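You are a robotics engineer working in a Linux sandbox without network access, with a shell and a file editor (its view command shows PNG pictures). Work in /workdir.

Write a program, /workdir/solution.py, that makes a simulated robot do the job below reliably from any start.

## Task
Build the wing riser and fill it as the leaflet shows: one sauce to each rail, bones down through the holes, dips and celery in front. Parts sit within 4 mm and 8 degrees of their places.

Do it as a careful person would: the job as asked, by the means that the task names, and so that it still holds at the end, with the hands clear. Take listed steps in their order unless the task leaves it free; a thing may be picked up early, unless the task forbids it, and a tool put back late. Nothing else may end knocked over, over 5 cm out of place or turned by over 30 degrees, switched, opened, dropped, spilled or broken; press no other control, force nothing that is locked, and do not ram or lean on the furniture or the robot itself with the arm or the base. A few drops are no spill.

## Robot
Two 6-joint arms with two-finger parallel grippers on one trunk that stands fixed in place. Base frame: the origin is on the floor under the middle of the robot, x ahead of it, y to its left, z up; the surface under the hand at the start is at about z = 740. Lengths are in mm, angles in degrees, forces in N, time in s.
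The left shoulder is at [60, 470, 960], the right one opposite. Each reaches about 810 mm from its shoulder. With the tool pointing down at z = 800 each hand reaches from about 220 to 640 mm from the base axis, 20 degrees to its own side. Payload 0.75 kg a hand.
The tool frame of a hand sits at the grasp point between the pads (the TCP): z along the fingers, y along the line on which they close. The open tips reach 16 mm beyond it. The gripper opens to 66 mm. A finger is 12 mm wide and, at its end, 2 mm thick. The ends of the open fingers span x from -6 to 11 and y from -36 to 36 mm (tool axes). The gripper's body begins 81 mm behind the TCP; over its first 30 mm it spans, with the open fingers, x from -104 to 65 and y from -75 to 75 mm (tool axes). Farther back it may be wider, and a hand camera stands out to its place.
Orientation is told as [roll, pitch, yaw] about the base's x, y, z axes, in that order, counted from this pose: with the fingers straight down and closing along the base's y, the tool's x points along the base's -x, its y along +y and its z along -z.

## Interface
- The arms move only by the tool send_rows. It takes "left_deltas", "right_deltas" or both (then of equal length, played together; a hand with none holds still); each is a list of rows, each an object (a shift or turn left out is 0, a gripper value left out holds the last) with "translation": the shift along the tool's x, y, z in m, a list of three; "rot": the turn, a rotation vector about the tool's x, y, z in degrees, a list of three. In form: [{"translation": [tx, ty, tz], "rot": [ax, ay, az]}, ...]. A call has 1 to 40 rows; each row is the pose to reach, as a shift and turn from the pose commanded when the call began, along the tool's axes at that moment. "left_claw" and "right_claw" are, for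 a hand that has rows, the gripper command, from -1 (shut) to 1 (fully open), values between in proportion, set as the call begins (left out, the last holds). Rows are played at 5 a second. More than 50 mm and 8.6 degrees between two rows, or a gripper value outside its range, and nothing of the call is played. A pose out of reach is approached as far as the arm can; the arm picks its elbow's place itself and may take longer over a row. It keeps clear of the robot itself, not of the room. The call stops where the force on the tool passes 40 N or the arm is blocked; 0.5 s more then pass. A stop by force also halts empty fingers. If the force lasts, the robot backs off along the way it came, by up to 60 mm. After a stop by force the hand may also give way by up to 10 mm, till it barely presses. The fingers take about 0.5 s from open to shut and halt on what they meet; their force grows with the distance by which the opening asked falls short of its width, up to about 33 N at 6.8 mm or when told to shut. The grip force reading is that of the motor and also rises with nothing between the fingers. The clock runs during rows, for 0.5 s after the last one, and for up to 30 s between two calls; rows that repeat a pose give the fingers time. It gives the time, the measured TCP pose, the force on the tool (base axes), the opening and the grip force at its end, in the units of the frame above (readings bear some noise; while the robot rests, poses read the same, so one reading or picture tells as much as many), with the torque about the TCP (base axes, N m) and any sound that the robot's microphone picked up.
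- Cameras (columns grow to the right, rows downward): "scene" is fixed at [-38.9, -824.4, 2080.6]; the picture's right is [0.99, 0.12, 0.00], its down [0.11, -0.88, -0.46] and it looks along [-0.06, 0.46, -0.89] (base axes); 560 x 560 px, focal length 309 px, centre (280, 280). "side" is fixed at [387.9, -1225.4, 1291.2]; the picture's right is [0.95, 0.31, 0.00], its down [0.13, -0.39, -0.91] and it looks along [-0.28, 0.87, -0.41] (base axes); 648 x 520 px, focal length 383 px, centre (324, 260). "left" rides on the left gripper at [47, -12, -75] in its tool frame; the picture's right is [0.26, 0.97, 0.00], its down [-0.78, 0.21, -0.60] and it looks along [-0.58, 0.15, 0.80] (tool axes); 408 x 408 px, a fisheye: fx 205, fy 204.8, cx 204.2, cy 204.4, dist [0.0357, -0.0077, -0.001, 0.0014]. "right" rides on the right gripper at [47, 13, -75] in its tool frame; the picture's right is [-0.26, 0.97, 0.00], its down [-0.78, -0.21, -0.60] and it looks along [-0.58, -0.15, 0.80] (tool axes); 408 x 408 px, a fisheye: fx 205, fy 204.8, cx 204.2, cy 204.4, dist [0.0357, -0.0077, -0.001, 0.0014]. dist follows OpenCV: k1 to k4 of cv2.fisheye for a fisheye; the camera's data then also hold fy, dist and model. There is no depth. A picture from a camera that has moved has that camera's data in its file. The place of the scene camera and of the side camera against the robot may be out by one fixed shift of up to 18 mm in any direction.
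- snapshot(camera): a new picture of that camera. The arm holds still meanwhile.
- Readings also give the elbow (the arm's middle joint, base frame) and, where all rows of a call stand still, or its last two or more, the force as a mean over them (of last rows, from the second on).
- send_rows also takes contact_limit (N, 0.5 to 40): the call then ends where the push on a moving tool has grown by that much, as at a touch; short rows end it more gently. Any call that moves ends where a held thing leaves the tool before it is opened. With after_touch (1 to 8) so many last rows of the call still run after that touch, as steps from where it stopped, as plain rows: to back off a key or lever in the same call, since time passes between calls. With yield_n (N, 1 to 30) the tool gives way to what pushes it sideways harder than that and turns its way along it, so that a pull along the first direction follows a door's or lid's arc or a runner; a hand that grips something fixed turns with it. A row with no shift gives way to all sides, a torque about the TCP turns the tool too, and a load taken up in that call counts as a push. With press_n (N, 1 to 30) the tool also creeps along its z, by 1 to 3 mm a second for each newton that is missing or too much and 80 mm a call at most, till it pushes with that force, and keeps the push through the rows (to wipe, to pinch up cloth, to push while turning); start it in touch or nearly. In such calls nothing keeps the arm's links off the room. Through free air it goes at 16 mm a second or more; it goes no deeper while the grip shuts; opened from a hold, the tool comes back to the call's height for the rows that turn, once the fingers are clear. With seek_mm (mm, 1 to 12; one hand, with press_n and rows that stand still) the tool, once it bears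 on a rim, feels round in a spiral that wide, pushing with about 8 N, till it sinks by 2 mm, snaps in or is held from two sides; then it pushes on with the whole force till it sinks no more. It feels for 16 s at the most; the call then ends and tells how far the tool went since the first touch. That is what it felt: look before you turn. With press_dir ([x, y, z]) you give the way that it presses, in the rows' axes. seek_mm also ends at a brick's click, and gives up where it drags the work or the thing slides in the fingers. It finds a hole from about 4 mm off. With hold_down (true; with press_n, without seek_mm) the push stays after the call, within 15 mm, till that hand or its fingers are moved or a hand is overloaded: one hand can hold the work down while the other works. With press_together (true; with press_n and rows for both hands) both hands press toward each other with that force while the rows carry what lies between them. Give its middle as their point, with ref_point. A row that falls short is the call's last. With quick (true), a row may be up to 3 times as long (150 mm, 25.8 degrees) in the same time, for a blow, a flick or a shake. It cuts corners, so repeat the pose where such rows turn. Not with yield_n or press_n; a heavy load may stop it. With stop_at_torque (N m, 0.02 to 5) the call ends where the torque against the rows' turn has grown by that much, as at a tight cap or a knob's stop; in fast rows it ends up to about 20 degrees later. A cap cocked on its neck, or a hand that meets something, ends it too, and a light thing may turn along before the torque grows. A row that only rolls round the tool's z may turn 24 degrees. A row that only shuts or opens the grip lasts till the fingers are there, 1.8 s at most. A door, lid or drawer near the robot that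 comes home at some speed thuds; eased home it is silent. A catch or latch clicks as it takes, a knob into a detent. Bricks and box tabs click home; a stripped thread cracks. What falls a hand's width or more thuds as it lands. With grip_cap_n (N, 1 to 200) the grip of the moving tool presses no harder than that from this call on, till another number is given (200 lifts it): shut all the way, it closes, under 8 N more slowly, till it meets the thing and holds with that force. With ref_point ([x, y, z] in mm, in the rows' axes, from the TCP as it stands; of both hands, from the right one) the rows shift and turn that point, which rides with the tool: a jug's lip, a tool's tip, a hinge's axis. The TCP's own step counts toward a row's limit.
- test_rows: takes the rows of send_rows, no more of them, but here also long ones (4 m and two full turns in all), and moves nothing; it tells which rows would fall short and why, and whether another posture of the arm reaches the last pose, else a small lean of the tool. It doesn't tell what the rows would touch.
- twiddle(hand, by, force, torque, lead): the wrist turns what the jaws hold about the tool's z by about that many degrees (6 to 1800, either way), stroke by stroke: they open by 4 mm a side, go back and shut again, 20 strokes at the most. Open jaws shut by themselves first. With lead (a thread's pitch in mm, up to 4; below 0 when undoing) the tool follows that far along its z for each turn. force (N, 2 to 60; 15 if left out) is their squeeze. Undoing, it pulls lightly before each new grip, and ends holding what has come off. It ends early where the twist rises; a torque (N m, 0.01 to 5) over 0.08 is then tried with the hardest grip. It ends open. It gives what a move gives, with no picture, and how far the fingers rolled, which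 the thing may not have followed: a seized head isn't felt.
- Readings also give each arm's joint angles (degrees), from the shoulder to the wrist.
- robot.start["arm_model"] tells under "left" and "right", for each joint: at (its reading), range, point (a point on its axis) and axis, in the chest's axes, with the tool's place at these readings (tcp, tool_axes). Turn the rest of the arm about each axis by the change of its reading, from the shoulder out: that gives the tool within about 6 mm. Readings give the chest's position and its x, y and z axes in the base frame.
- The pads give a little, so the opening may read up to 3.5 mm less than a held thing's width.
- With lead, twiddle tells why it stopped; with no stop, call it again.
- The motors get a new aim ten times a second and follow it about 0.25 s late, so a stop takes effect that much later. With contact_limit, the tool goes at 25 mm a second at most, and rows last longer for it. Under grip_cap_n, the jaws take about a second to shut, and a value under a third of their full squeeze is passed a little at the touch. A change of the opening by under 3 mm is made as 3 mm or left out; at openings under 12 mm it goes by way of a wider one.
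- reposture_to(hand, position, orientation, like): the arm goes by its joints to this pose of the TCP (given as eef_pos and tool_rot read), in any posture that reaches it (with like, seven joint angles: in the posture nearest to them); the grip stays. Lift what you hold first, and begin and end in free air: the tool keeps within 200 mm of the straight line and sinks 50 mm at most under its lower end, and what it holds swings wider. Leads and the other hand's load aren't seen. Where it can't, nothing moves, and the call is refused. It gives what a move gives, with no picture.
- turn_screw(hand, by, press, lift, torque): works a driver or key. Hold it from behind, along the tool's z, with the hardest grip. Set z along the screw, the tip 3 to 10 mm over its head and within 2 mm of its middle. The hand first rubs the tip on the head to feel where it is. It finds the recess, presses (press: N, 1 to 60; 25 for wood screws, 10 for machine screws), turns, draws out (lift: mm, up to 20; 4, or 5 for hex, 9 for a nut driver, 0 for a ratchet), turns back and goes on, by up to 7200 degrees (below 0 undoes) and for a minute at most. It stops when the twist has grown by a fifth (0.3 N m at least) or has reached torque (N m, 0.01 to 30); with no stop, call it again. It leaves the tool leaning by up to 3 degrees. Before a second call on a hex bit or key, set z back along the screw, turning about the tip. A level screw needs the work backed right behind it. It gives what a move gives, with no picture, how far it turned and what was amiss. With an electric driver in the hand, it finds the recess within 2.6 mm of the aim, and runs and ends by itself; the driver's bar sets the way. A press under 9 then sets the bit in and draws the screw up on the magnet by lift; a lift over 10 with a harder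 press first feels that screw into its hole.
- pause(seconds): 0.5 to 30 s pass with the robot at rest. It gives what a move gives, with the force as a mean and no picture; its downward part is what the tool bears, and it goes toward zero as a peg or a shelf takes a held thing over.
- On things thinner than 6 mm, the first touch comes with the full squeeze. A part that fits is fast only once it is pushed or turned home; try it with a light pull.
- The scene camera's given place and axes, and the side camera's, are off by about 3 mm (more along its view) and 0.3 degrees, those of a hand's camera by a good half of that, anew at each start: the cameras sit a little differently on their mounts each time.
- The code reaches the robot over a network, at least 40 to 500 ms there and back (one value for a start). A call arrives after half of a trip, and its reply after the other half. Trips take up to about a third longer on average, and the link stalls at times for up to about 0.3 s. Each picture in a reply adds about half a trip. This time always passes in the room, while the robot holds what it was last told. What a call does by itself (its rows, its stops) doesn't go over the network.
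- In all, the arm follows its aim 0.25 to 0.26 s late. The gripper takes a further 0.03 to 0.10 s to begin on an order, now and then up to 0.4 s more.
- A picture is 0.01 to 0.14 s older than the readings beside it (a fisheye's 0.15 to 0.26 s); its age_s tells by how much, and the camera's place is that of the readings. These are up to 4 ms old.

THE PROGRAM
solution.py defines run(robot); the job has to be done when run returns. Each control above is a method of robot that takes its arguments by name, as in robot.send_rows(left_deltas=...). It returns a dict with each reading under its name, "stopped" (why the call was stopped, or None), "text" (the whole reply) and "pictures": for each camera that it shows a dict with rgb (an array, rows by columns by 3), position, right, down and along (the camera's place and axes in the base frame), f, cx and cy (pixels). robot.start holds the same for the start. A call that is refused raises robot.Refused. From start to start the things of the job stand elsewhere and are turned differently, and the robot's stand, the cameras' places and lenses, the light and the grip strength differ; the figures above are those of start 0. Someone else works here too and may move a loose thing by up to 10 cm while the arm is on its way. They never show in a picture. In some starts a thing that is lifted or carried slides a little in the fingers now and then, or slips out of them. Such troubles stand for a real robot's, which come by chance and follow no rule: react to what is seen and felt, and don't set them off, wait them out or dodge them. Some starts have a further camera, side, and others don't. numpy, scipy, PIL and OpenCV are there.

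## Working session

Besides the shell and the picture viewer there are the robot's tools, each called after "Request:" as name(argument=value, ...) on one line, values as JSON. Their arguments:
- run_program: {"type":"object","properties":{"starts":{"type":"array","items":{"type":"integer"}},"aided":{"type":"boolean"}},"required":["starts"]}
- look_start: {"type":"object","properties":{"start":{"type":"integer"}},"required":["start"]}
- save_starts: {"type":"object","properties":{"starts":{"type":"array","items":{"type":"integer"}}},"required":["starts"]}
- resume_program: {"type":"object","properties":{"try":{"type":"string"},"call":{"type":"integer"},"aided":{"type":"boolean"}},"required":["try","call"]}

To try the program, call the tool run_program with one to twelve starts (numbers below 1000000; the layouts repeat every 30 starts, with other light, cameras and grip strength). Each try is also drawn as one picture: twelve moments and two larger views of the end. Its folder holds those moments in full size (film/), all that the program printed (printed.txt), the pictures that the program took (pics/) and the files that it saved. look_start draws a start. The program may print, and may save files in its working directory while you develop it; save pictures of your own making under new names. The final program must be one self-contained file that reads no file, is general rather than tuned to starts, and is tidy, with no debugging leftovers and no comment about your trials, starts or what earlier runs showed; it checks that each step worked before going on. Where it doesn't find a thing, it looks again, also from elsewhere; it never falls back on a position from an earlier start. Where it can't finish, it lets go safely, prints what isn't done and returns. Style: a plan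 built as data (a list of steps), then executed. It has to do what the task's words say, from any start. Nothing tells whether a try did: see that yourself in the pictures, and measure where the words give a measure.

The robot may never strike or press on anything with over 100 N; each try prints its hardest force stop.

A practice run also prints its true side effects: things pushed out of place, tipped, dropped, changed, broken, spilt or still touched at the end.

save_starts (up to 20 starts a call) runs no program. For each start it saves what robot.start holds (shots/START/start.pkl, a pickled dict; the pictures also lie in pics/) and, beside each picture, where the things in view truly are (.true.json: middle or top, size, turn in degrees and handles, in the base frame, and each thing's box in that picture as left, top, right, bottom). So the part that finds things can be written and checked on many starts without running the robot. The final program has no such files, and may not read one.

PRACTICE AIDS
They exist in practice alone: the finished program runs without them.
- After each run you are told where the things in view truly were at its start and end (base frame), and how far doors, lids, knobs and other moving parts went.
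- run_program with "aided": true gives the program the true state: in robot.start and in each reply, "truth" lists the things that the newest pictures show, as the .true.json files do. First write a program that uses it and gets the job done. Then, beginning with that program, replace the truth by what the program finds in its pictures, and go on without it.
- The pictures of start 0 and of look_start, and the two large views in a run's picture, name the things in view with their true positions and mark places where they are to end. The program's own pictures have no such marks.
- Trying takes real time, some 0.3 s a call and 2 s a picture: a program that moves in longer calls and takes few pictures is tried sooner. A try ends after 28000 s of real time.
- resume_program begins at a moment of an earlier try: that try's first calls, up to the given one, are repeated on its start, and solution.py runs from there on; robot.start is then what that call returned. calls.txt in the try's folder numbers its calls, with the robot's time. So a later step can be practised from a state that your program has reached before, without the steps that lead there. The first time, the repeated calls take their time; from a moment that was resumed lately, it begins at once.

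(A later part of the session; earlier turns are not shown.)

```bash
cd /workdir; ls; ls src dev runs | head -100; wc -l src/*.py; cat dev/mk.sh
```

```text
dev
pics
runs
shots
solution.py
src
start0
dev:
crops.py
cu.py
dbg.py
dv.py
ed.py
ev.py
ex1.py
ex2.py
ex3.py
ex4.py
ex5.py
ex6.py
ex7.py
ex8.py
ex9.py
exlib.py
fitb.py
fitc.py
lay.py
load.py
m1.py
m2.py
m3.py
m4.py
m5.py
m6.py
mk.sh
ms.py
sheet.py
t1.py
t10.py
t11.py
t12.py
t13.py
t14.py
t15.py
t16.py
t2.py
t3.py
t4.py
t5.py
t6.py
t7.py
t8.py
t9.py
v0.py

runs:
003_start4
004_start0
005_start0
006_start0
006_start10
006_start27
006_start3
007_start10
008_start10
009_start10
009_start27
010_start27
011_start0
012_start0
013_start0
013_start3
014_start3
015_start1
015_start11
015_start15
015_start18
015_start28
015_start4

src:
a_geometry.py
b_shapes.py
c_vision.py
d_world.py
e_kinds.py
f_planner.py
g_rig.py
h_cell.py
i_worker.py
j_finder.py
k_job.py
  155 src/a_geometry.py
  254 src/b_shapes.py
  215 src/c_vision.py
  199 src/d_world.py
   69 src/e_kinds.py
  228 src/f_planner.py
  136 src/g_rig.py
   94 src/h_cell.py
  127 src/i_worker.py
  181 src/j_finder.py
   95 src/k_job.py
 1753 total
#!/bin/bash
# mk.sh [experiment.py ...] : solution.py = src + experiment
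cd /workdir; cat src/[a-z]_*.py > solution.py; for f in "$@"; do cat dev/$f >> solution.py; done; python3 -m py_compile solution.py && rm -rf __pycache__
```

```bash
cd /workdir; cat src/a_geometry.py src/b_shapes.py
```

```text
"""Build the wing riser and fill it as the leaflet shows.

The hand cameras match models of the parts to their pictures.  One Kalman filter holds
the poses of the parts together with the errors of both arms, so every picture also
calibrates the arm that took it.  Lengths are in mm, angles in degrees.
"""
import functools
import itertools
from collections import namedtuple

import cv2
import numpy as np
from scipy.spatial.transform import Rotation

# ---------------------------------------------------------------- geometry

X, Y, Z = np.eye(3)
RAD = np.pi / 180
TABLE = 740.0


def unit(v):
    v = np.asarray(v, float)
    return v / (np.linalg.norm(v, axis=-1, keepdims=True) + 1e-12)


def skew(v):
    return np.array([[0, -v[2], v[1]], [v[2], 0, -v[0]], [-v[1], v[0], 0]])


def rot(vector):
    """Rotation matrix of a rotation vector."""
    return cv2.Rodrigues(np.asarray(vector, float) * RAD)[0]


def rotvec(matrix):
    return Rotation.from_matrix(matrix).as_rotvec() / RAD


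def angle(a, b):
    return np.arccos(np.clip(unit(a) @ unit(b), -1, 1)) / RAD


def wrap(degrees):
    return (degrees + 180) % 360 - 180


def pose(place=(0, 0, 0), turn=None):
    m = np.eye(4)
    m[:3, 3] = place
    if turn is not None:
        m[:3, :3] = turn if np.ndim(turn) == 2 else rot(turn)
    return m


def inverse(m):
    return pose(-m[:3, :3].T @ m[:3, 3], m[:3, :3].T)


def apply(m, points):
    return np.asarray(points, float) @ m[:3, :3].T + m[:3, 3]


def shifted(m, by):
    return pose(by) @ m


def turned(m, vector, about):
    r = rot(vector)
    return pose(about - r @ about, r) @ m


def small_pose(twist):
    """Pose of a twist: a rotation vector, then a shift."""
    return pose(twist[3:], twist[:3])


def twist_of(m):
    return np.r_[rotvec(m[:3, :3]), m[:3, 3]]


def adjoint(m):
    """Carries a twist given in the frame m over to the frame in which m is given."""
    r = m[:3, :3]
    a = np.zeros((6, 6))
    a[:3, :3] = a[3:, 3:] = r
    a[3:, :3] = skew(m[:3, 3]) @ r * RAD
    return a


def blend(a, b, share):
    return pose(a[:3, 3] + share * (b[:3, 3] - a[:3, 3]),
                rot(share * rotvec(b[:3, :3] @ a[:3, :3].T)) @ a[:3, :3])


def frame(z_axis, y_hint, place=(0, 0, 0)):
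    z = unit(z_axis)
    x = unit(np.cross(y_hint, z))
    return pose(place, np.c_[x, np.cross(z, x), z])


def heading(degrees):
    return np.array([np.cos(degrees * RAD), np.sin(degrees * RAD), 0])


def bearing(v):
    return np.arctan2(v[1], v[0]) / RAD


# ---------------------------------------------------------------- kinematics

FINGERS_DOWN = np.diag([-1.0, 1, -1])
UPPER_ARM, UPPER_ARM_BEND, FOREARM, HAND = 305.85, 11.23, 300.0, 199.75
SIDE = {"left": -1, "right": 1}
OTHER = {"left": "right", "right": "left"}


def shoulder(hand):
    return np.array([60, -470.0 * SIDE[hand], 960])


def forward(hand, q):
    """The tool's pose, and each joint's axis and a point on it."""
    s = SIDE[hand]
    waist = rot(Z * s * q[0])
    forearm = waist @ rot(Y * (q[1] + q[2]))
    rolled = forearm @ rot(Z * s * q[3])
    tool = rolled @ rot(Y * q[4]) @ rot(Z * s * q[5])
    root = shoulder(hand)
    elbow = root + waist @ rot(Y * (q[1] + UPPER_ARM_BEND))[:, 2] * UPPER_ARM
    wrist = elbow + forearm[:, 2] * FOREARM
    axes = np.array([s * Z, waist[:, 1], waist[:, 1], s * forearm[:, 2], rolled[:, 1], s * tool[:, 2]])
    points = np.array([root, root, elbow, wrist, wrist, wrist])
    return pose(wrist + tool[:, 2] * HAND, tool), axes, points


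def solve(hand, tools):
    """Joint angles for tool poses (..., 4, 4), with the wrist bent forward; NaN where out of reach."""
    s = SIDE[hand]
    w = tools[..., :3, 3] - tools[..., :3, 2] * HAND - shoulder(hand)
    d = np.linalg.norm(w, axis=-1)
    waist = np.arctan2(w[..., 1], w[..., 0])
    with np.errstate(invalid="ignore"):
        line = np.arccos(w[..., 2] / d)
        upper = line - np.arccos((UPPER_ARM ** 2 + d * d - FOREARM ** 2) / (2 * UPPER_ARM * d))
        fore = line + np.arccos((FOREARM ** 2 + d * d - UPPER_ARM ** 2) / (2 * FOREARM * d))
    cw, sw, cf, sf = np.cos(waist), np.sin(waist), np.cos(fore), np.sin(fore)
    to_forearm = np.stack([np.stack([cf * cw, cf * sw, -sf], -1), np.stack([-sw, cw, 0 * sw], -1),
                           np.stack([sf * cw, sf * sw, cf], -1)], -2)
    m = to_forearm @ tools[..., :3, :3]
    upper = upper - UPPER_ARM_BEND * RAD
    return np.stack([s * waist, upper, fore - upper, s * np.arctan2(m[..., 1, 2], m[..., 0, 2]),
                     np.arccos(np.clip(m[..., 2, 2], -1, 1)), s * np.arctan2(m[..., 2, 1], -m[..., 2, 0])], -1) / RAD


# ---------------------------------------------------------------- the parts' shapes

CUES = ("walnut", "wood", "light", "yellow", "brown", "red", "bone", "green", "pale", "any")
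BOX, BALL, DRUM = range(3)


class Shape:
    """Edge samples for the cameras, and solids for occlusion and clearance.

    A sample is a point with the normals of its two faces and the colour cue of its inside.
    It counts where it lies on the outline; a rim counts whenever its first face is in view.
    """

    def __init__(self, roughness=0.15, heart=0.0):
        self.roughness, self.heart = roughness, heart * Z
        self.samples, self.solids = [], []

    def sample(self, point, first, second, cue, rim=False):
        self.samples.append([*point, *unit(first), *unit(second), CUES.index(cue), rim])

    def line(self, a, b, first, second, cue, rim=False, step=3.0):
        a, b = np.array(a, float), np.array(b, float)
        length = np.linalg.norm(b - a)
        for t in np.linspace(2, length - 2, max(int(length / step), 1)):
            self.sample(a + (b - a) * t / length, first, second, cue, rim)

    def prism(self, outline, u, v, low, high, cue, step=3.0):
        """An anticlockwise outline in the plane of u and v, drawn out along their cross product."""
        w = np.cross(u, v)
        corners = [a * u + b * v for a, b in outline]
        ends = corners[1:] + corners[:1]
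        normals = [np.cross(b - a, w) for a, b in zip(corners, ends)]
        for i, (a, b) in enumerate(zip(corners, ends)):
            self.line(a + low * w, b + low * w, -w, normals[i], cue, step=step)
            self.line(a + high * w, b + high * w, w, normals[i], cue, step=step)
            if np.cross(normals[i - 1], normals[i]) @ w > 0:
                self.line(a + low * w, a + high * w, normals[i - 1], normals[i], cue, step=step)

    def lathe(self, foot, profile, cue, around=24, step=3.0):
        """An upright body of revolution; the profile lists (radius, height) from the bottom up."""
        profile = np.array(profile, float)
        spans = np.diff(profile, axis=0)
        normals = unit(spans[:, ::-1] * [1, -1])
        half = 180 / around
        for a in np.arange(around) * 2 * half:
            def lift(flat, off=0.0):
                return flat[0] * heading(a + off) + flat[1] * Z
            for i, span in enumerate(spans):
                if i and normals[i - 1, 0] * normals[i, 1] > normals[i - 1, 1] * normals[i, 0]:
                    self.sample(foot + lift(profile[i]), lift(normals[i - 1]), lift(normals[i]), cue)
                count = int(round(abs(span[1]) / step))
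                for t in (np.arange(count) + 0.5) / max(count, 1):
                    self.sample(foot + lift(profile[i] + t * span), lift(normals[i], -half), lift(normals[i], half), cue)

    def round_hole(self, centre, radius, count):
        for a in np.arange(count) * 360 / count:
            self.sample(centre + radius * heading(a), Z, -heading(a), "light", rim=True)

    def square_hole(self, x0, x1, y0, y1, z):
        corners = np.array([[x0, y0, z], [x1, y0, z], [x1, y1, z], [x0, y1, z]])
        for a, b in zip(corners, np.roll(corners, -1, 0)):
            self.line(a, b, Z, np.cross(Z, b - a), "light", rim=True, step=4)

    def solid(self, low, high, form=BOX):
        """A box, or the ball or upright drum that fits it."""
        low, high = np.array(low, float), np.array(high, float)
        self.solids.append([*(low + high) / 2, *np.abs(high - low) / 2, form])

    def done(self):
        table, solids = np.array(self.samples).reshape(-1, 11), np.array(self.solids)
        self.points, self.first, self.second = table[:, :3], table[:, 3:6], table[:, 6:9]
        self.cue, self.rim = table[:, 9].astype(int), table[:, 10] > 0
        self.centres, self.halves, self.forms = solids[:, :3], solids[:, 3:6], solids[:, 6]
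        self.cloud = self.points[np.unique(np.round(self.points / 5), axis=0, return_index=True)[1]]
        self.low, self.high = (self.centres - self.halves).min(0), (self.centres + self.halves).max(0)
        self.middle, self.radius = (self.low + self.high) / 2, np.linalg.norm(self.high - self.low) / 2
        return self

    def outline(self, eye):
        """The samples that count as seen from here, and the way outward from each, across the line of sight."""
        view = unit(eye - self.points)
        a, b = (self.first * view).sum(1), (self.second * view).sum(1)
        index = np.flatnonzero(np.where(self.rim, a > 0.2, a * b < 0))
        a, b = a[index, None], b[index, None]
        return index, unit((self.second[index] * a - self.first[index] * b) * np.sign(a))

    def distance(self, points):
        """How far each point lies outside the solids."""
        nearest = np.full(len(points), np.inf)
        for centre, half, form in zip(self.centres, self.halves, self.forms):
            d = np.abs(points - centre)
            if form == BALL:
                gap = np.linalg.norm(d, axis=1) * (1 - 1 / (np.linalg.norm(d / half, axis=1) + 1e-9))
            else:
                d = d - half if form == BOX else np.c_[np.hypot(d[:, 0], d[:, 1]), d[:, 2]] - half[1:]
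                gap = np.linalg.norm(np.maximum(d, 0), axis=1) + np.minimum(d.max(1), 0)
            nearest = np.minimum(nearest, gap)
        return nearest


def rectangle(x, y):
    return [(-x, -y), (x, -y), (x, y), (-x, y)]


# The board's frame lies in the middle of its top, with x to its back.  The other frames lie
# under the middle of the part, but a lollipop's is in its meat, with the bone along -z.
BOARD_THICKNESS = 20.0
RISER_X, GROOVE_Y, GROOVE_DEPTH = 40.0, 98.0, 12.0
FRONT_X, POCKET_PITCH, POCKET_DEPTH, CELERY_Y = -78.0, 62.0, 5.0, 115.0
STEP_RUN, STEP_TOPS, PEG_HEIGHT = 46.0, (61.6, 81.6, 101.6), 15.4
RAIL_THICKNESS, HOLE_PITCH = 10.0, 58.0
PAN_HEIGHT = 16.0
MEAT_RADIUS, MEAT_SEAT, BONE_END = 17.3, 20.7, 64.3
CUP_RADIUS, CUP_HEIGHT = 24.4, 31.0
TRAY = TABLE + 4


def board_shape():
    s = Shape()
    s.prism(rectangle(120, 135), X, Y, -BOARD_THICKNESS, 0, "walnut", step=4)
    for side in (-1, 1):
        s.square_hole(RISER_X - 69.7, RISER_X + 69.7, side * GROOVE_Y - 5.35, side * GROOVE_Y + 5.35, 0)
        s.square_hole(FRONT_X - 37.2, FRONT_X + 37.2, side * CELERY_Y - 11.65, side * CELERY_Y + 11.65, 0)
    for k in (-1, 0, 1):
        s.round_hole(np.array([FRONT_X, k * POCKET_PITCH, 0]), 22.7, 28)
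    s.solid((-120, -135, -BOARD_THICKNESS), (120, 135, 0))
    return s.done()


def side_shape():
    s = Shape(heart=50)
    low, middle, high = STEP_TOPS
    s.prism([(-69, 0), (69, 0), (69, high), (23, high), (23, middle), (-23, middle), (-23, low), (-69, low)],
            X, Z, -4.5, 4.5, "wood")
    for k, top in enumerate(STEP_TOPS):
        x = (k - 1) * STEP_RUN
        s.solid((x - 23, -4.5, 0), (x + 23, 4.5, top))
        s.solid((x - 4, -4, top), (x + 4, 4, top + PEG_HEIGHT), DRUM)
        s.lathe(np.array([x, 0, top]), [(4, 2), (4, 12), (2.8, 14.4), (0, 15.4)], "wood", around=12)
    return s.done()


def rail_shape():
    s = Shape(heart=RAIL_THICKNESS)
    s.prism(rectangle(18, 113), X, Y, 0, RAIL_THICKNESS, "wood")
    for k in (-1, 0, 1):
        s.round_hole(np.array([0, k * HOLE_PITCH, RAIL_THICKNESS]), 7.7, 16)
    for k in (-1, 1):
        s.round_hole(np.array([0, k * GROOVE_Y, RAIL_THICKNESS]), 4.75, 12)
    s.solid((-18, -113, 0), (18, 113, RAIL_THICKNESS))
    return s.done()


def pan_shape():
    s = Shape(roughness=0.4)
    for k in (-1, 1):
        s.line((k * 65, -72, 15), (k * 65, 72, 15), Z, k * X, "light", rim=True)
        s.line((-52, k * 85, 15), (52, k * 85, 15), Z, k * Y, "light", rim=True)
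        s.solid((k * 63.5 - 1.5, -83, 0), (k * 63.5 + 1.5, 83, PAN_HEIGHT))
        s.solid((-63, k * 83.5 - 1.5, 0), (63, k * 83.5 + 1.5, PAN_HEIGHT))
    s.solid((-63, -83, 0), (63, 83, 1.5))
    return s.done()


def lollipop_shape(colour):
    s = Shape(roughness=0.6)
    s.lathe(np.zeros(3), [(5, -23), (10, -18.5), (13.5, -13.5), (16, -8), (MEAT_RADIUS, 0), (16.4, 6.5), (14, 11.5),
                          (9.5, 16.3), (4.5, 18.4), (0, 18.8)], colour)
    s.lathe(np.zeros(3), [(0, -BONE_END), (4.3, -63.7), (5.3, -60), (5.1, -56), (4.2, -51), (4.3, -25)], "bone", around=16)
    s.solid((-MEAT_RADIUS, -MEAT_RADIUS, -22), (MEAT_RADIUS, MEAT_RADIUS, 20), BALL)
    s.solid((-4.6, -4.6, -BONE_END), (4.6, 4.6, -18), DRUM)
    return s.done()


def cup_shape(colour):
    """Its glossy wall mirrors what is around, so only the rim and the dip go by colour."""
    s = Shape(roughness=0.35, heart=25)
    s.lathe(np.zeros(3), [(0, 0), (20.5, 0), (22.8, 25)], "any", around=36, step=5)
    for out in map(heading, range(0, 360, 8)):
        s.sample(CUP_RADIUS * out + (CUP_HEIGHT - 1) * Z, Z, out, "any" if colour == "pale" else colour, rim=True)
        if colour == "pale":
            s.sample(20.7 * out + 25 * Z, Z, out, colour)
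    s.solid((-23.5, -23.5, 0), (23.5, 23.5, CUP_HEIGHT), DRUM)
    return s.done()


def rests_shape():
    """What a lollipop lies on, in a frame on the tray under its meat, with the bone along -x."""
    s = Shape()
    s.solid((-53, -8, 0), (-47, 8, 9))
    for y in (-12.5, 12.5):
        s.solid((-8, y - 1.5, 0), (7, y + 1.5, 4))
    return s.done()


def celery_shape():
    s = Shape(roughness=0.4, heart=5)
    s.prism([(-4.5, 0), (4.5, 0), (9, 5), (9, 10), (-9, 10), (-9, 5)], Y, Z, -33, 33, "green")
    s.solid((-33, -8.5, 0), (33, 8.5, 9.5))
    return s.done()


# The hand in tool axes: sections of a finger (z, then x from and to, then y outward from the pad), and its boxes.
FINGER = np.array([(17, 0, 8, 0, 2.5), (0, -6, 11, 1, 8.5), (-33, -16, 18.5, 5, 21), (-41, -19, 25, 6, 27),
                   (-53, -22, 26, 6, 27), (-81, -17, 19, 6, 27)])
HAND_BOXES = [((-27, -76, -102), (27, 76, -68)), ((25, -26, -98), (68, 26, -74)),
              ((-106, -23, -128), (-25, 23, -80)), ((-38, -38, -235), (38, 38, -102))]
OPEN = 66.0


def finger_section(z):
    return [np.interp(-z, -FINGER[:, 0], column) for column in FINGER[:, 1:].T]


def box_surface(low, high, step):
    lines = [np.linspace(a, b, int(np.ceil((b - a) / step)) + 1) for a, b in zip(low, high)]
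    points = np.stack(np.meshgrid(*lines), -1).reshape(-1, 3)
    return points[((points == low) | (points == high)).any(1)]


def finger_surface(depths, step):
    return np.vstack([box_surface((x0, y0, z), (x1, y1, z), step) for z in depths for x0, x1, y0, y1 in [finger_section(z)]])


FINGER_POINTS = np.vstack([finger_surface(np.arange(17, -20, -4), 5), finger_surface(np.arange(-25, -70, -8), 11)])
BODY_POINTS = np.vstack([box_surface(*box, step) for box, step in zip(HAND_BOXES, (11, 12, 12, 19))])


def hand_points(opening):
    finger = FINGER_POINTS + Y * opening / 2
    return np.vstack([finger, finger * [1, -1, 1], BODY_POINTS])


@functools.lru_cache(None)
def hand_shape(opening):
    s = Shape()
    for box in HAND_BOXES:
        s.solid(*box)
    for side, (near, far) in itertools.product((-1, 1), [(17, 5), (5, -10), (-10, -25), (-25, -38), (-38, -68)]):
        x0, x1, y0, y1 = finger_section((near + 2 * far) / 3)
        s.solid((x0, side * (y0 + opening / 2), far), (x1, side * (y1 + opening / 2), near))
    return s.done()


def forearm_shape():
    s = Shape()
    s.solid((-36, -36, -FOREARM), (36, 36, 0), DRUM)
    s.done().cloud = box_surface((-28, -28, -FOREARM), (28, 28, 0), 30)
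    return s


FOREARM_SHAPE = forearm_shape()
```

```bash
cd /workdir; cat src/c_vision.py src/d_world.py
```

```text
# ---------------------------------------------------------------- pictures

BODY_EDGE = unit([-0.19, 0, -1])


def ramp(value, zero, one):
    return np.clip((value - zero) / (one - zero), 0, 1)


def grey_point(rgb):
    """A camera's colour cast, taken from the grey room."""
    smooth = cv2.GaussianBlur(rgb, (0, 0), 1).astype(np.float32)
    grey = smooth[(rgb.max(2) < 235) & (rgb.min(2) > 80)]
    return np.median(grey / grey[:, 1:2], axis=0)


def colour_cues(rgb, grey):
    """One map for each of CUES: how much a pixel looks like that material."""
    smooth = cv2.GaussianBlur(rgb.astype(np.float32), (0, 0), 0.8)
    burnt = ramp(smooth.min(2, keepdims=True), 235, 252)
    f = np.log(smooth / (grey + (1 - grey) * burnt) + 6).astype(np.float32)
    u, v = f[..., 0] - f[..., 1], f[..., 1] - f[..., 2]
    hue, strength, level = np.arctan2(v, u) / RAD, np.hypot(u, v), f.mean(2)

    def band(a, b, c, d):
        return ramp(hue, a, b) * ramp(hue, d, c)

    maps = {
        "walnut": band(5, 20, 43, 50) * ramp(strength, 0.04, 0.1) * ramp(strength, 0.62, 0.52) * ramp(level, 2.8, 3.3),
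        "wood": band(40, 47, 92, 102) * ramp(strength, 0.1, 0.18) * ramp(strength, 0.85, 0.7),
        "light": level * 2,
        "yellow": band(60, 68, 95, 105) * ramp(strength, 0.35, 0.55),
        "brown": band(-20, 0, 30, 40) * ramp(strength, 0.1, 0.2) * ramp(strength, 0.75, 0.6),
        "red": band(-15, -3, 28, 36) * ramp(strength, 0.4, 0.62),
        "bone": band(36, 48, 92, 108) * ramp(strength, 0.06, 0.14) * ramp(strength, 0.55, 0.4) * ramp(level, 3.9, 4.4),
        "green": band(92, 101, 150, 170) * ramp(strength, 0.1, 0.22),
        "pale": band(55, 72, 115, 135) * ramp(strength, 0.02, 0.06) * ramp(strength, 0.25, 0.18) * ramp(level, 4.3, 4.7),
        "any": 0 * level,
    }
    return np.stack([maps[name] for name in CUES]).astype(np.float32)


class Picture:
    """A hand camera's picture, with its fisheye lens and a mask for the hand's own fingers."""

    def __init__(self, data, grey, mount, width):
        self.rgb = data["rgb"]
        self.focal = np.array([data["f"], data.get("fy", data["f"])])
        self.centre = np.array([data["cx"], data["cy"]])
        self.dist = np.asarray(data["dist"], float)
        self.colour = cv2.GaussianBlur(self.rgb.astype(np.float32), (0, 0), 0.6)
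        self.cues = colour_cues(self.rgb, grey)
        self.clear = self.clear_of_hand(inverse(mount), width)

    def project(self, points):
        off = np.hypot(points[..., 0], points[..., 1]) + 1e-9
        theta = np.minimum(np.arctan2(off, points[..., 2]), 1.7)
        bent = theta * np.polyval([*self.dist[::-1], 1], theta ** 2)
        return points[..., :2] * (bent / off)[..., None] * self.focal + self.centre

    def rays(self, pixels):
        flat = (np.asarray(pixels, float) - self.centre) / self.focal
        theta = bent = np.linalg.norm(flat, axis=-1, keepdims=True) + 1e-9
        for _ in range(5):
            theta = bent / np.polyval([*self.dist[::-1], 1], theta ** 2)
        return np.concatenate([flat / bent * np.sin(theta), np.cos(theta)], -1)

    def clear_of_hand(self, to_camera, width):
        mask = np.zeros(self.rgb.shape[:2], np.uint8)
        cv2.circle(mask, tuple(np.round(self.centre).astype(int).tolist()), int(1.13 * self.focal[0]), 1, -1)
        for side, depths in itertools.product((-1, 1), [(17, 0, -16, -33), (-33, -41, -53, -81)]):
            finger = (finger_surface(depths, 8) + Y * width / 2) * [1, side, 1]
            pixels = np.round(self.project(apply(to_camera, finger))).astype(np.int32)
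            cv2.fillConvexPoly(mask, cv2.convexHull(pixels), 0)
        rows, columns = np.indices(mask.shape)
        mask[self.rays(np.dstack([columns, rows])) @ (to_camera[:3, :3] @ BODY_EDGE) > 0] = 0
        mask[[0, -1]] = mask[:, [0, -1]] = 0
        return cv2.erode(mask, np.ones((5, 5), np.uint8)).astype(np.float32)


def lookup(image, pixels):
    """The image's values at an array of pixels, 0 outside it."""
    flat = np.asarray(pixels, np.float32)
    return cv2.remap(image, flat if flat.ndim == 3 else flat[None], None, cv2.INTER_LINEAR)[slice(None) if flat.ndim == 3 else 0]


def hidden(points, eye, bodies):
    """Which points lie behind one of the bodies, each a shape and its pose."""
    out = np.zeros(len(points), bool)
    for shape, where in bodies:
        back = inverse(where)
        start = apply(back, eye)
        way = apply(back, points) - start
        reach = 1 - 1.0 / np.linalg.norm(way, axis=1)
        nearest = np.clip(((shape.middle - start) * way).sum(1) / (way * way).sum(1), 0, 1)
        near = np.flatnonzero(np.linalg.norm(start + way * nearest[:, None] - shape.middle, axis=1) < shape.radius)
        if not len(near):
            continue
        for centre, half, form in zip(shape.centres, shape.halves, shape.forms):
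            scale = half * {BALL: 0.92, DRUM: [0.7, 0.7, 1], BOX: 1}[form] - 0.3
            o, d = (start - centre) / scale, way[near] / scale + 1e-12
            if form == BALL:
                t = np.clip(-(d @ o) / (d * d).sum(1), 0, reach[near])
                out[near] |= np.linalg.norm(o + d * t[:, None], axis=1) < 1
            else:
                a, b = (-1 - o) / d, (1 - o) / d
                enter, leave = np.minimum(a, b).max(1), np.maximum(a, b).min(1)
                out[near] |= (enter < leave) & (enter < reach[near]) & (leave > 0)
    return out


Match = namedtuple("Match", "twist information seen edges inside misfit")
NO_MATCH = Match(None, None, 0, 0.0, 0.0, 0.0)
SPREAD = np.random.default_rng(0).standard_normal((400, 6))


class Outline:
    """The visible edge samples of a shape at one pose, and the edges that the picture has near them."""

    def __init__(self, picture, shape, in_camera, others, covariance):
        eye = inverse(in_camera)[:3, 3]
        index, outward = shape.outline(eye)
        pixels = picture.project(apply(in_camera, shape.points[index]))
        kept = np.unique(np.round(pixels / 3.5), axis=0, return_index=True)[1]
        kept = kept[lookup(picture.clear, pixels[kept]) > 0.99] if len(kept) else kept
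        kept = kept[~hidden(apply(in_camera, shape.points[index[kept]]), np.zeros(3), others + [(shape, in_camera)])]
        self.count = len(kept)
        if self.count < 6:
            return
        index, outward = index[kept], outward[kept]
        points = shape.points[index]
        along = np.cross(outward, unit(eye - points))
        self.pixels = picture.project(apply(in_camera, points))
        tangent = unit(picture.project(apply(in_camera, points + 0.05 * along)) - self.pixels)
        self.normal = tangent[:, ::-1] * [1, -1]
        gain = ((picture.project(apply(in_camera, points + 0.05 * outward)) - self.pixels) * self.normal).sum(1) / 0.05
        self.normal *= np.sign(gain)[:, None]
        self.gain = np.abs(gain)
        self.slope = np.c_[np.cross(points, outward) * RAD, outward] * self.gain[:, None]
        self.spread = np.sqrt(np.einsum("ij,jk,ik->i", self.slope, covariance, self.slope))
        self.cue, self.index = shape.cue[index], index
        self.search(picture, int(np.clip(3 * np.percentile(self.spread, 80) + 3, 4, 45)))

    def search(self, picture, reach):
        steps = np.arange(-reach - 3, reach + 4)
        across = self.pixels[:, None] + self.normal[:, None] * steps[:, None]
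        sideways = self.normal[:, None, ::-1] * [1, -1]
        colour = sum(lookup(picture.colour, across + k * sideways) for k in (-1, 0, 1)) / 3
        cue = np.zeros(across.shape[:2], np.float32)
        for k in np.unique(self.cue):
            cue[self.cue == k] = lookup(picture.cues[k], across[self.cue == k])
        clear = lookup(picture.clear, across) > 0.99
        change = np.linalg.norm(colour[:, 2:] - colour[:, :-2], axis=2)
        before, here, after = change[:, 1:-3], change[:, 2:-2], change[:, 3:-1]
        inner, outer = (cue[:, :-6] + cue[:, 1:-5]) / 2, (cue[:, 6:] + cue[:, 5:-1]) / 2
        peak = (here >= before) & (here > after) & clear[:, 1:-5] & clear[:, 5:-1]
        fitting = np.where(self.cue[:, None] == CUES.index("any"), 0.8, ramp(inner - outer, 0.12, 0.5))
        self.strength = peak * ramp(here, 4, 16) * fitting
        self.offset = steps[3:-3] + np.clip((before - after) / (2 * (before - 2 * here + after) - 1e-6), -0.5, 0.5)
        self.inner, self.reach = inner, reach

    def scores(self, shifts, blur):
        """How well the edges agree with each row of predicted shifts."""
        soft = np.zeros_like(self.strength)
        size = int(2.5 * blur) + 1
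        padded = np.pad(self.strength, ((0, 0), (size, size)))
        for k in range(-size, size + 1):
            soft = np.maximum(soft, padded[:, size + k:padded.shape[1] - size + k] * np.exp(-0.5 * (k / blur) ** 2))
        column = np.clip(np.round(shifts).astype(int) + self.reach, 0, 2 * self.reach)
        return soft[np.arange(self.count), column].sum(-1)

    def refine(self, twist, prior, stiffness, noise, widths):
        """Robust least squares against a prior twist; gives the twist, its information and each sample's share."""
        rows = np.arange(self.count)
        for width in widths:
            shift = self.slope @ twist
            share = self.strength / (1 + ((self.offset - shift[:, None]) / (width * noise[:, None])) ** 2) ** 2
            best = share.argmax(1)
            share, target = share[rows, best], self.offset[rows, best]
            weighted = self.slope * (share / (max(width / 2, 1) * noise) ** 2)[:, None]
            information = weighted.T @ self.slope
            twist = np.linalg.solve(information + stiffness, weighted.T @ target + stiffness @ prior)
        return twist, information, share


def match(picture, shape, in_camera, others, covariance):
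    """Fit a shape to a picture; the covariance and the twist found are in the shape's frame."""
    stiffness = np.linalg.inv(covariance)
    total, spread = np.zeros(6), covariance
    for _ in range(4):
        outline = Outline(picture, shape, in_camera @ small_pose(total), others, spread)
        if outline.count < 6:
            return NO_MATCH
        noise = np.hypot(0.6, shape.roughness * outline.gain)
        width = np.percentile(outline.spread, 70)
        starts = [np.zeros(6)]
        if width > 1.5:
            tries = SPREAD @ np.linalg.cholesky(spread).T
            score = outline.scores(tries @ outline.slope.T, max(1.2, width / 3)) - (SPREAD ** 2).sum(1)
            starts += list(tries[np.argsort(-score)[:4]])
        widths = np.geomspace(max(width, 3), 2, 8)
        fits = [outline.refine(start, -total, stiffness, noise, widths) for start in starts]
        step, information, share = max(fits, key=lambda f: f[2].sum() - 0.5 * (total + f[0]) @ stiffness @ (total + f[0]))
        total = twist_of(small_pose(total) @ small_pose(step))
        shift = outline.slope @ step
        if np.abs(shift).max() < 2.5:
            break
        spread = 6 * np.linalg.inv(information + 5 * stiffness)
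    column = np.clip(np.round(shift).astype(int) + outline.reach, 0, 2 * outline.reach)
    coloured = ~np.isin(outline.cue, [CUES.index("light"), CUES.index("any")])
    inside = outline.inner[np.arange(outline.count), column][coloured]
    return Match(total, information, outline.count, float((share > 0.25).mean()),
                 float(inside.mean()) if len(inside) else 1.0, float(total @ stiffness @ total))


# ---------------------------------------------------------------- the filter

# An arm's errors: joint offsets, sag under its weight, the camera's mount, the stand, and play in the joints.
OFFSET, SAG, MOUNT, STAND, PLAY = slice(0, 6), slice(6, 10), slice(10, 16), slice(16, 22), slice(22, 28)
ARM_SPREAD = np.r_[1.0, 1.0, 1.0, 3.5, 3.5, 3.5, [1.2] * 4, [0.2] * 3, 1.3, 1.3, 2.5, 0.4, 0.4, 0.1, [2.5] * 3,
                   0.07, 0.09, 0.11, 0.25, 0.2, 0.2]
PICTURE_FLOOR = np.diag([0.08] * 6) ** 2


def spread_of(*sigmas):
    return np.diag(np.square(sigmas, dtype=float))


class Thing:
    """A part, with its pose in the frame of its parent: the room (None), a hand, or another part."""

    def __init__(self, kind, shape, states, colour=None):
        self.kind, self.shape, self.states, self.colour = kind, shape, states, colour
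        self.parent, self.local = None, np.eye(4)
        self.step, self.views = None, 0

    def __str__(self):
        return f"{self.colour} {self.kind}" if self.colour else self.kind


class World:
    """An extended Kalman filter over the errors of both arms and the poses of the parts."""

    def __init__(self, mounts, joints):
        self.mounts, self.joints = mounts, dict(joints)
        self.errors = {hand: np.zeros(len(ARM_SPREAD)) for hand in SIDE}
        self.states = {hand: np.arange(len(ARM_SPREAD)) + k * len(ARM_SPREAD) for k, hand in enumerate(SIDE)}
        self.covariance = spread_of(*ARM_SPREAD, *ARM_SPREAD)
        self.things, self.fixtures, self.widths = [], [], dict.fromkeys(SIDE, OPEN)

    # ------------------------------------------------------------ arms

    @staticmethod
    def bending(hand, q):
        """How far each unit of sag turns each joint."""
        tool, axes, points = forward(hand, q)
        masses = [(apply(tool, -110 * Z), 1.0, 4), (points[3], 0.5, 2), (points[2], 1.0, 1)]
        table = np.zeros((6, 4))
        for joint, scale in zip(range(1, 5), (1000, 400, 90, 90)):
            moment = sum(mass * (at - points[joint]) for at, mass, last in masses if joint <= last)
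            table[joint, joint - 1] = (moment[1] * -axes[joint, 0] + moment[0] * axes[joint, 1]) / scale
        return table

    def stand(self, hand):
        root = pose(shoulder(hand))
        return root @ small_pose(self.errors[hand][STAND]) @ inverse(root)

    def joint_error(self, hand, q):
        e = self.errors[hand]
        return e[OFFSET] + e[PLAY] + self.bending(hand, q) @ e[SAG]

    def tool(self, hand, q=None):
        """Where the tool truly is at these joint readings."""
        q = self.joints[hand] if q is None else q
        return self.stand(hand) @ forward(hand, q + self.joint_error(hand, q))[0]

    def readings_for(self, hand, tool):
        """The joint readings at which the tool truly is at this pose; NaN out of reach."""
        true = solve(hand, inverse(self.stand(hand)) @ tool)
        if np.isnan(true).any():
            return true
        return true - self.joint_error(hand, true - self.joint_error(hand, true))

    def mount(self, hand):
        return self.mounts[hand] @ small_pose(self.errors[hand][MOUNT])

    def camera(self, hand):
        return self.tool(hand) @ self.mount(hand)

    def moved(self, hand, q, shaken=False):
        """Take new joint readings; the play is drawn anew as far as the joints have turned."""
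        kept = np.exp(-np.abs(q - self.joints[hand]).sum() / 25 - 2 * shaken) * 0.97
        play = self.states[hand][PLAY]
        self.errors[hand][PLAY] *= kept
        self.covariance[play] *= kept
        self.covariance[:, play] *= kept
        self.covariance[play, play] += (1 - kept ** 2) * ARM_SPREAD[PLAY] ** 2
        self.joints[hand] = q

    # ------------------------------------------------------------ poses and their slopes

    def where(self, node):
        if node is None:
            return np.eye(4)
        return self.tool(node) if node in SIDE else self.where(node.parent) @ node.local

    def slope(self, node):
        """How the node's pose, as a twist in the base frame, changes with the filter's states."""
        if node is None:
            return np.zeros((6, len(self.covariance)))
        if node not in SIDE:
            slope = self.slope(node.parent)
            slope[:, node.states] = adjoint(self.where(node))
            return slope
        q, states, slope = self.joints[node], self.states[node], self.slope(None)
        _, axes, points = forward(node, q + self.joint_error(node, q))
        joints = np.vstack([axes.T, np.cross(points, axes).T * RAD])
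        slope[:, states[OFFSET]] = slope[:, states[PLAY]] = joints
        slope[:, states[SAG]] = joints @ self.bending(node, q)
        slope[:, states[STAND]] = adjoint(pose(shoulder(node)))
        return slope

    def camera_slope(self, hand):
        slope = self.slope(hand)
        slope[:, self.states[hand][MOUNT]] = adjoint(self.camera(hand))
        return slope

    def doubt(self, node, against, at):
        """The covariance of the node's pose against another's, as a twist in the frame `at`."""
        slope = adjoint(inverse(at)) @ (self.slope(node) - self.slope(against))
        return slope @ self.covariance @ slope.T

    # ------------------------------------------------------------ things

    def create(self, kind, shape, colour=None):
        """A thing that has its states in the filter, but is not among the things found yet."""
        count = len(self.covariance)
        self.covariance = np.pad(self.covariance, (0, 6))
        return Thing(kind, shape, np.arange(count, count + 6), colour)

    def put(self, thing, parent, local, spread):
        """Forget what was known of the thing, and start from this pose."""
        thing.parent, thing.local = parent, local
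        self.covariance[thing.states] = self.covariance[:, thing.states] = 0
        self.loosen(thing, spread)

    def loosen(self, thing, spread):
        self.covariance[np.ix_(thing.states, thing.states)] += spread

    def attach(self, thing, parent):
        """Let the thing ride on another parent from where it is."""
        where = self.where(thing)
        change = np.eye(len(self.covariance))
        change[thing.states] = adjoint(inverse(where)) @ (self.slope(thing) - self.slope(parent))
        self.covariance = change @ self.covariance @ change.T
        thing.parent, thing.local = parent, inverse(self.where(parent)) @ where

    def forearm(self, hand, q=None):
        _, axes, points = forward(hand, self.joints[hand] if q is None else q)
        return frame(SIDE[hand] * axes[3], axes[1], points[3])

    def bodies(self, hand, without=()):
        """The shapes and poses of all that is about a hand, with the other arm."""
        other = OTHER[hand]
        return ([(thing.shape, self.where(thing)) for thing in self.things if thing not in without]
                + [(hand_shape(round(self.widths[other])), self.tool(other)), (FOREARM_SHAPE, self.forearm(other))])

    def held(self, hand):
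        return next((thing for thing in self.things if thing.parent == hand), None)

    # ------------------------------------------------------------ measurements

    def correct(self, slope, information, pull, shrink=True):
        """Take in a measurement of slope @ states, given in information form."""
        shared = self.covariance @ slope.T
        gain = shared @ np.linalg.inv(np.eye(len(pull)) + information @ slope @ shared)
        step = gain @ pull
        for hand in SIDE:
            self.errors[hand] += step[self.states[hand]]
        for thing in self.things:
            thing.local = thing.local @ small_pose(step[thing.states])
        if shrink:
            self.covariance -= gain @ information @ shared.T
            self.covariance = (self.covariance + self.covariance.T) / 2

    def pin(self, thing, against, local, sigmas):
        """Take in that the thing has this pose in another's frame, within these sigmas of its own twist."""
        where = self.where(thing)
        slope = adjoint(inverse(where)) @ (self.slope(thing) - self.slope(against))
        information = np.diag(1 / np.square(sigmas, dtype=float))
        self.correct(slope, information, information @ twist_of(inverse(where) @ self.where(against) @ local))

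    def compare(self, hand, picture, thing, extra=0.0):
        """Match the thing to the picture without taking the result in."""
        camera, where = self.camera(hand), self.where(thing)
        slope = adjoint(inverse(where)) @ (self.slope(thing) - self.camera_slope(hand))
        spread = slope @ self.covariance @ slope.T + PICTURE_FLOOR + extra
        others = [(shape, inverse(camera) @ at) for shape, at in self.bodies(hand, [thing])]
        return match(picture, thing.shape, inverse(camera) @ where, others, spread), slope, spread

    def observe(self, hand, picture, thing, edges=0.45, inside=0.55):
        """Match the thing to the picture and take the result in, if it fits; gives the match and whether it did."""
        for again in (True, True, False):
            found, slope, spread = self.compare(hand, picture, thing)
            if found.seen < 12 or found.edges < edges or found.inside < inside or found.misfit > 45:
                return found, False
            pull = (found.information + np.linalg.inv(spread)) @ found.twist
            damping = np.linalg.inv(np.eye(6) + found.information @ PICTURE_FLOOR)
            far = again and (np.abs(found.twist[:3]).max() > 3 or np.abs(found.twist[3:]).max() > 12)
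            self.correct(slope, damping @ found.information, damping @ pull, shrink=not far)
            if not far:
                return found, True
```

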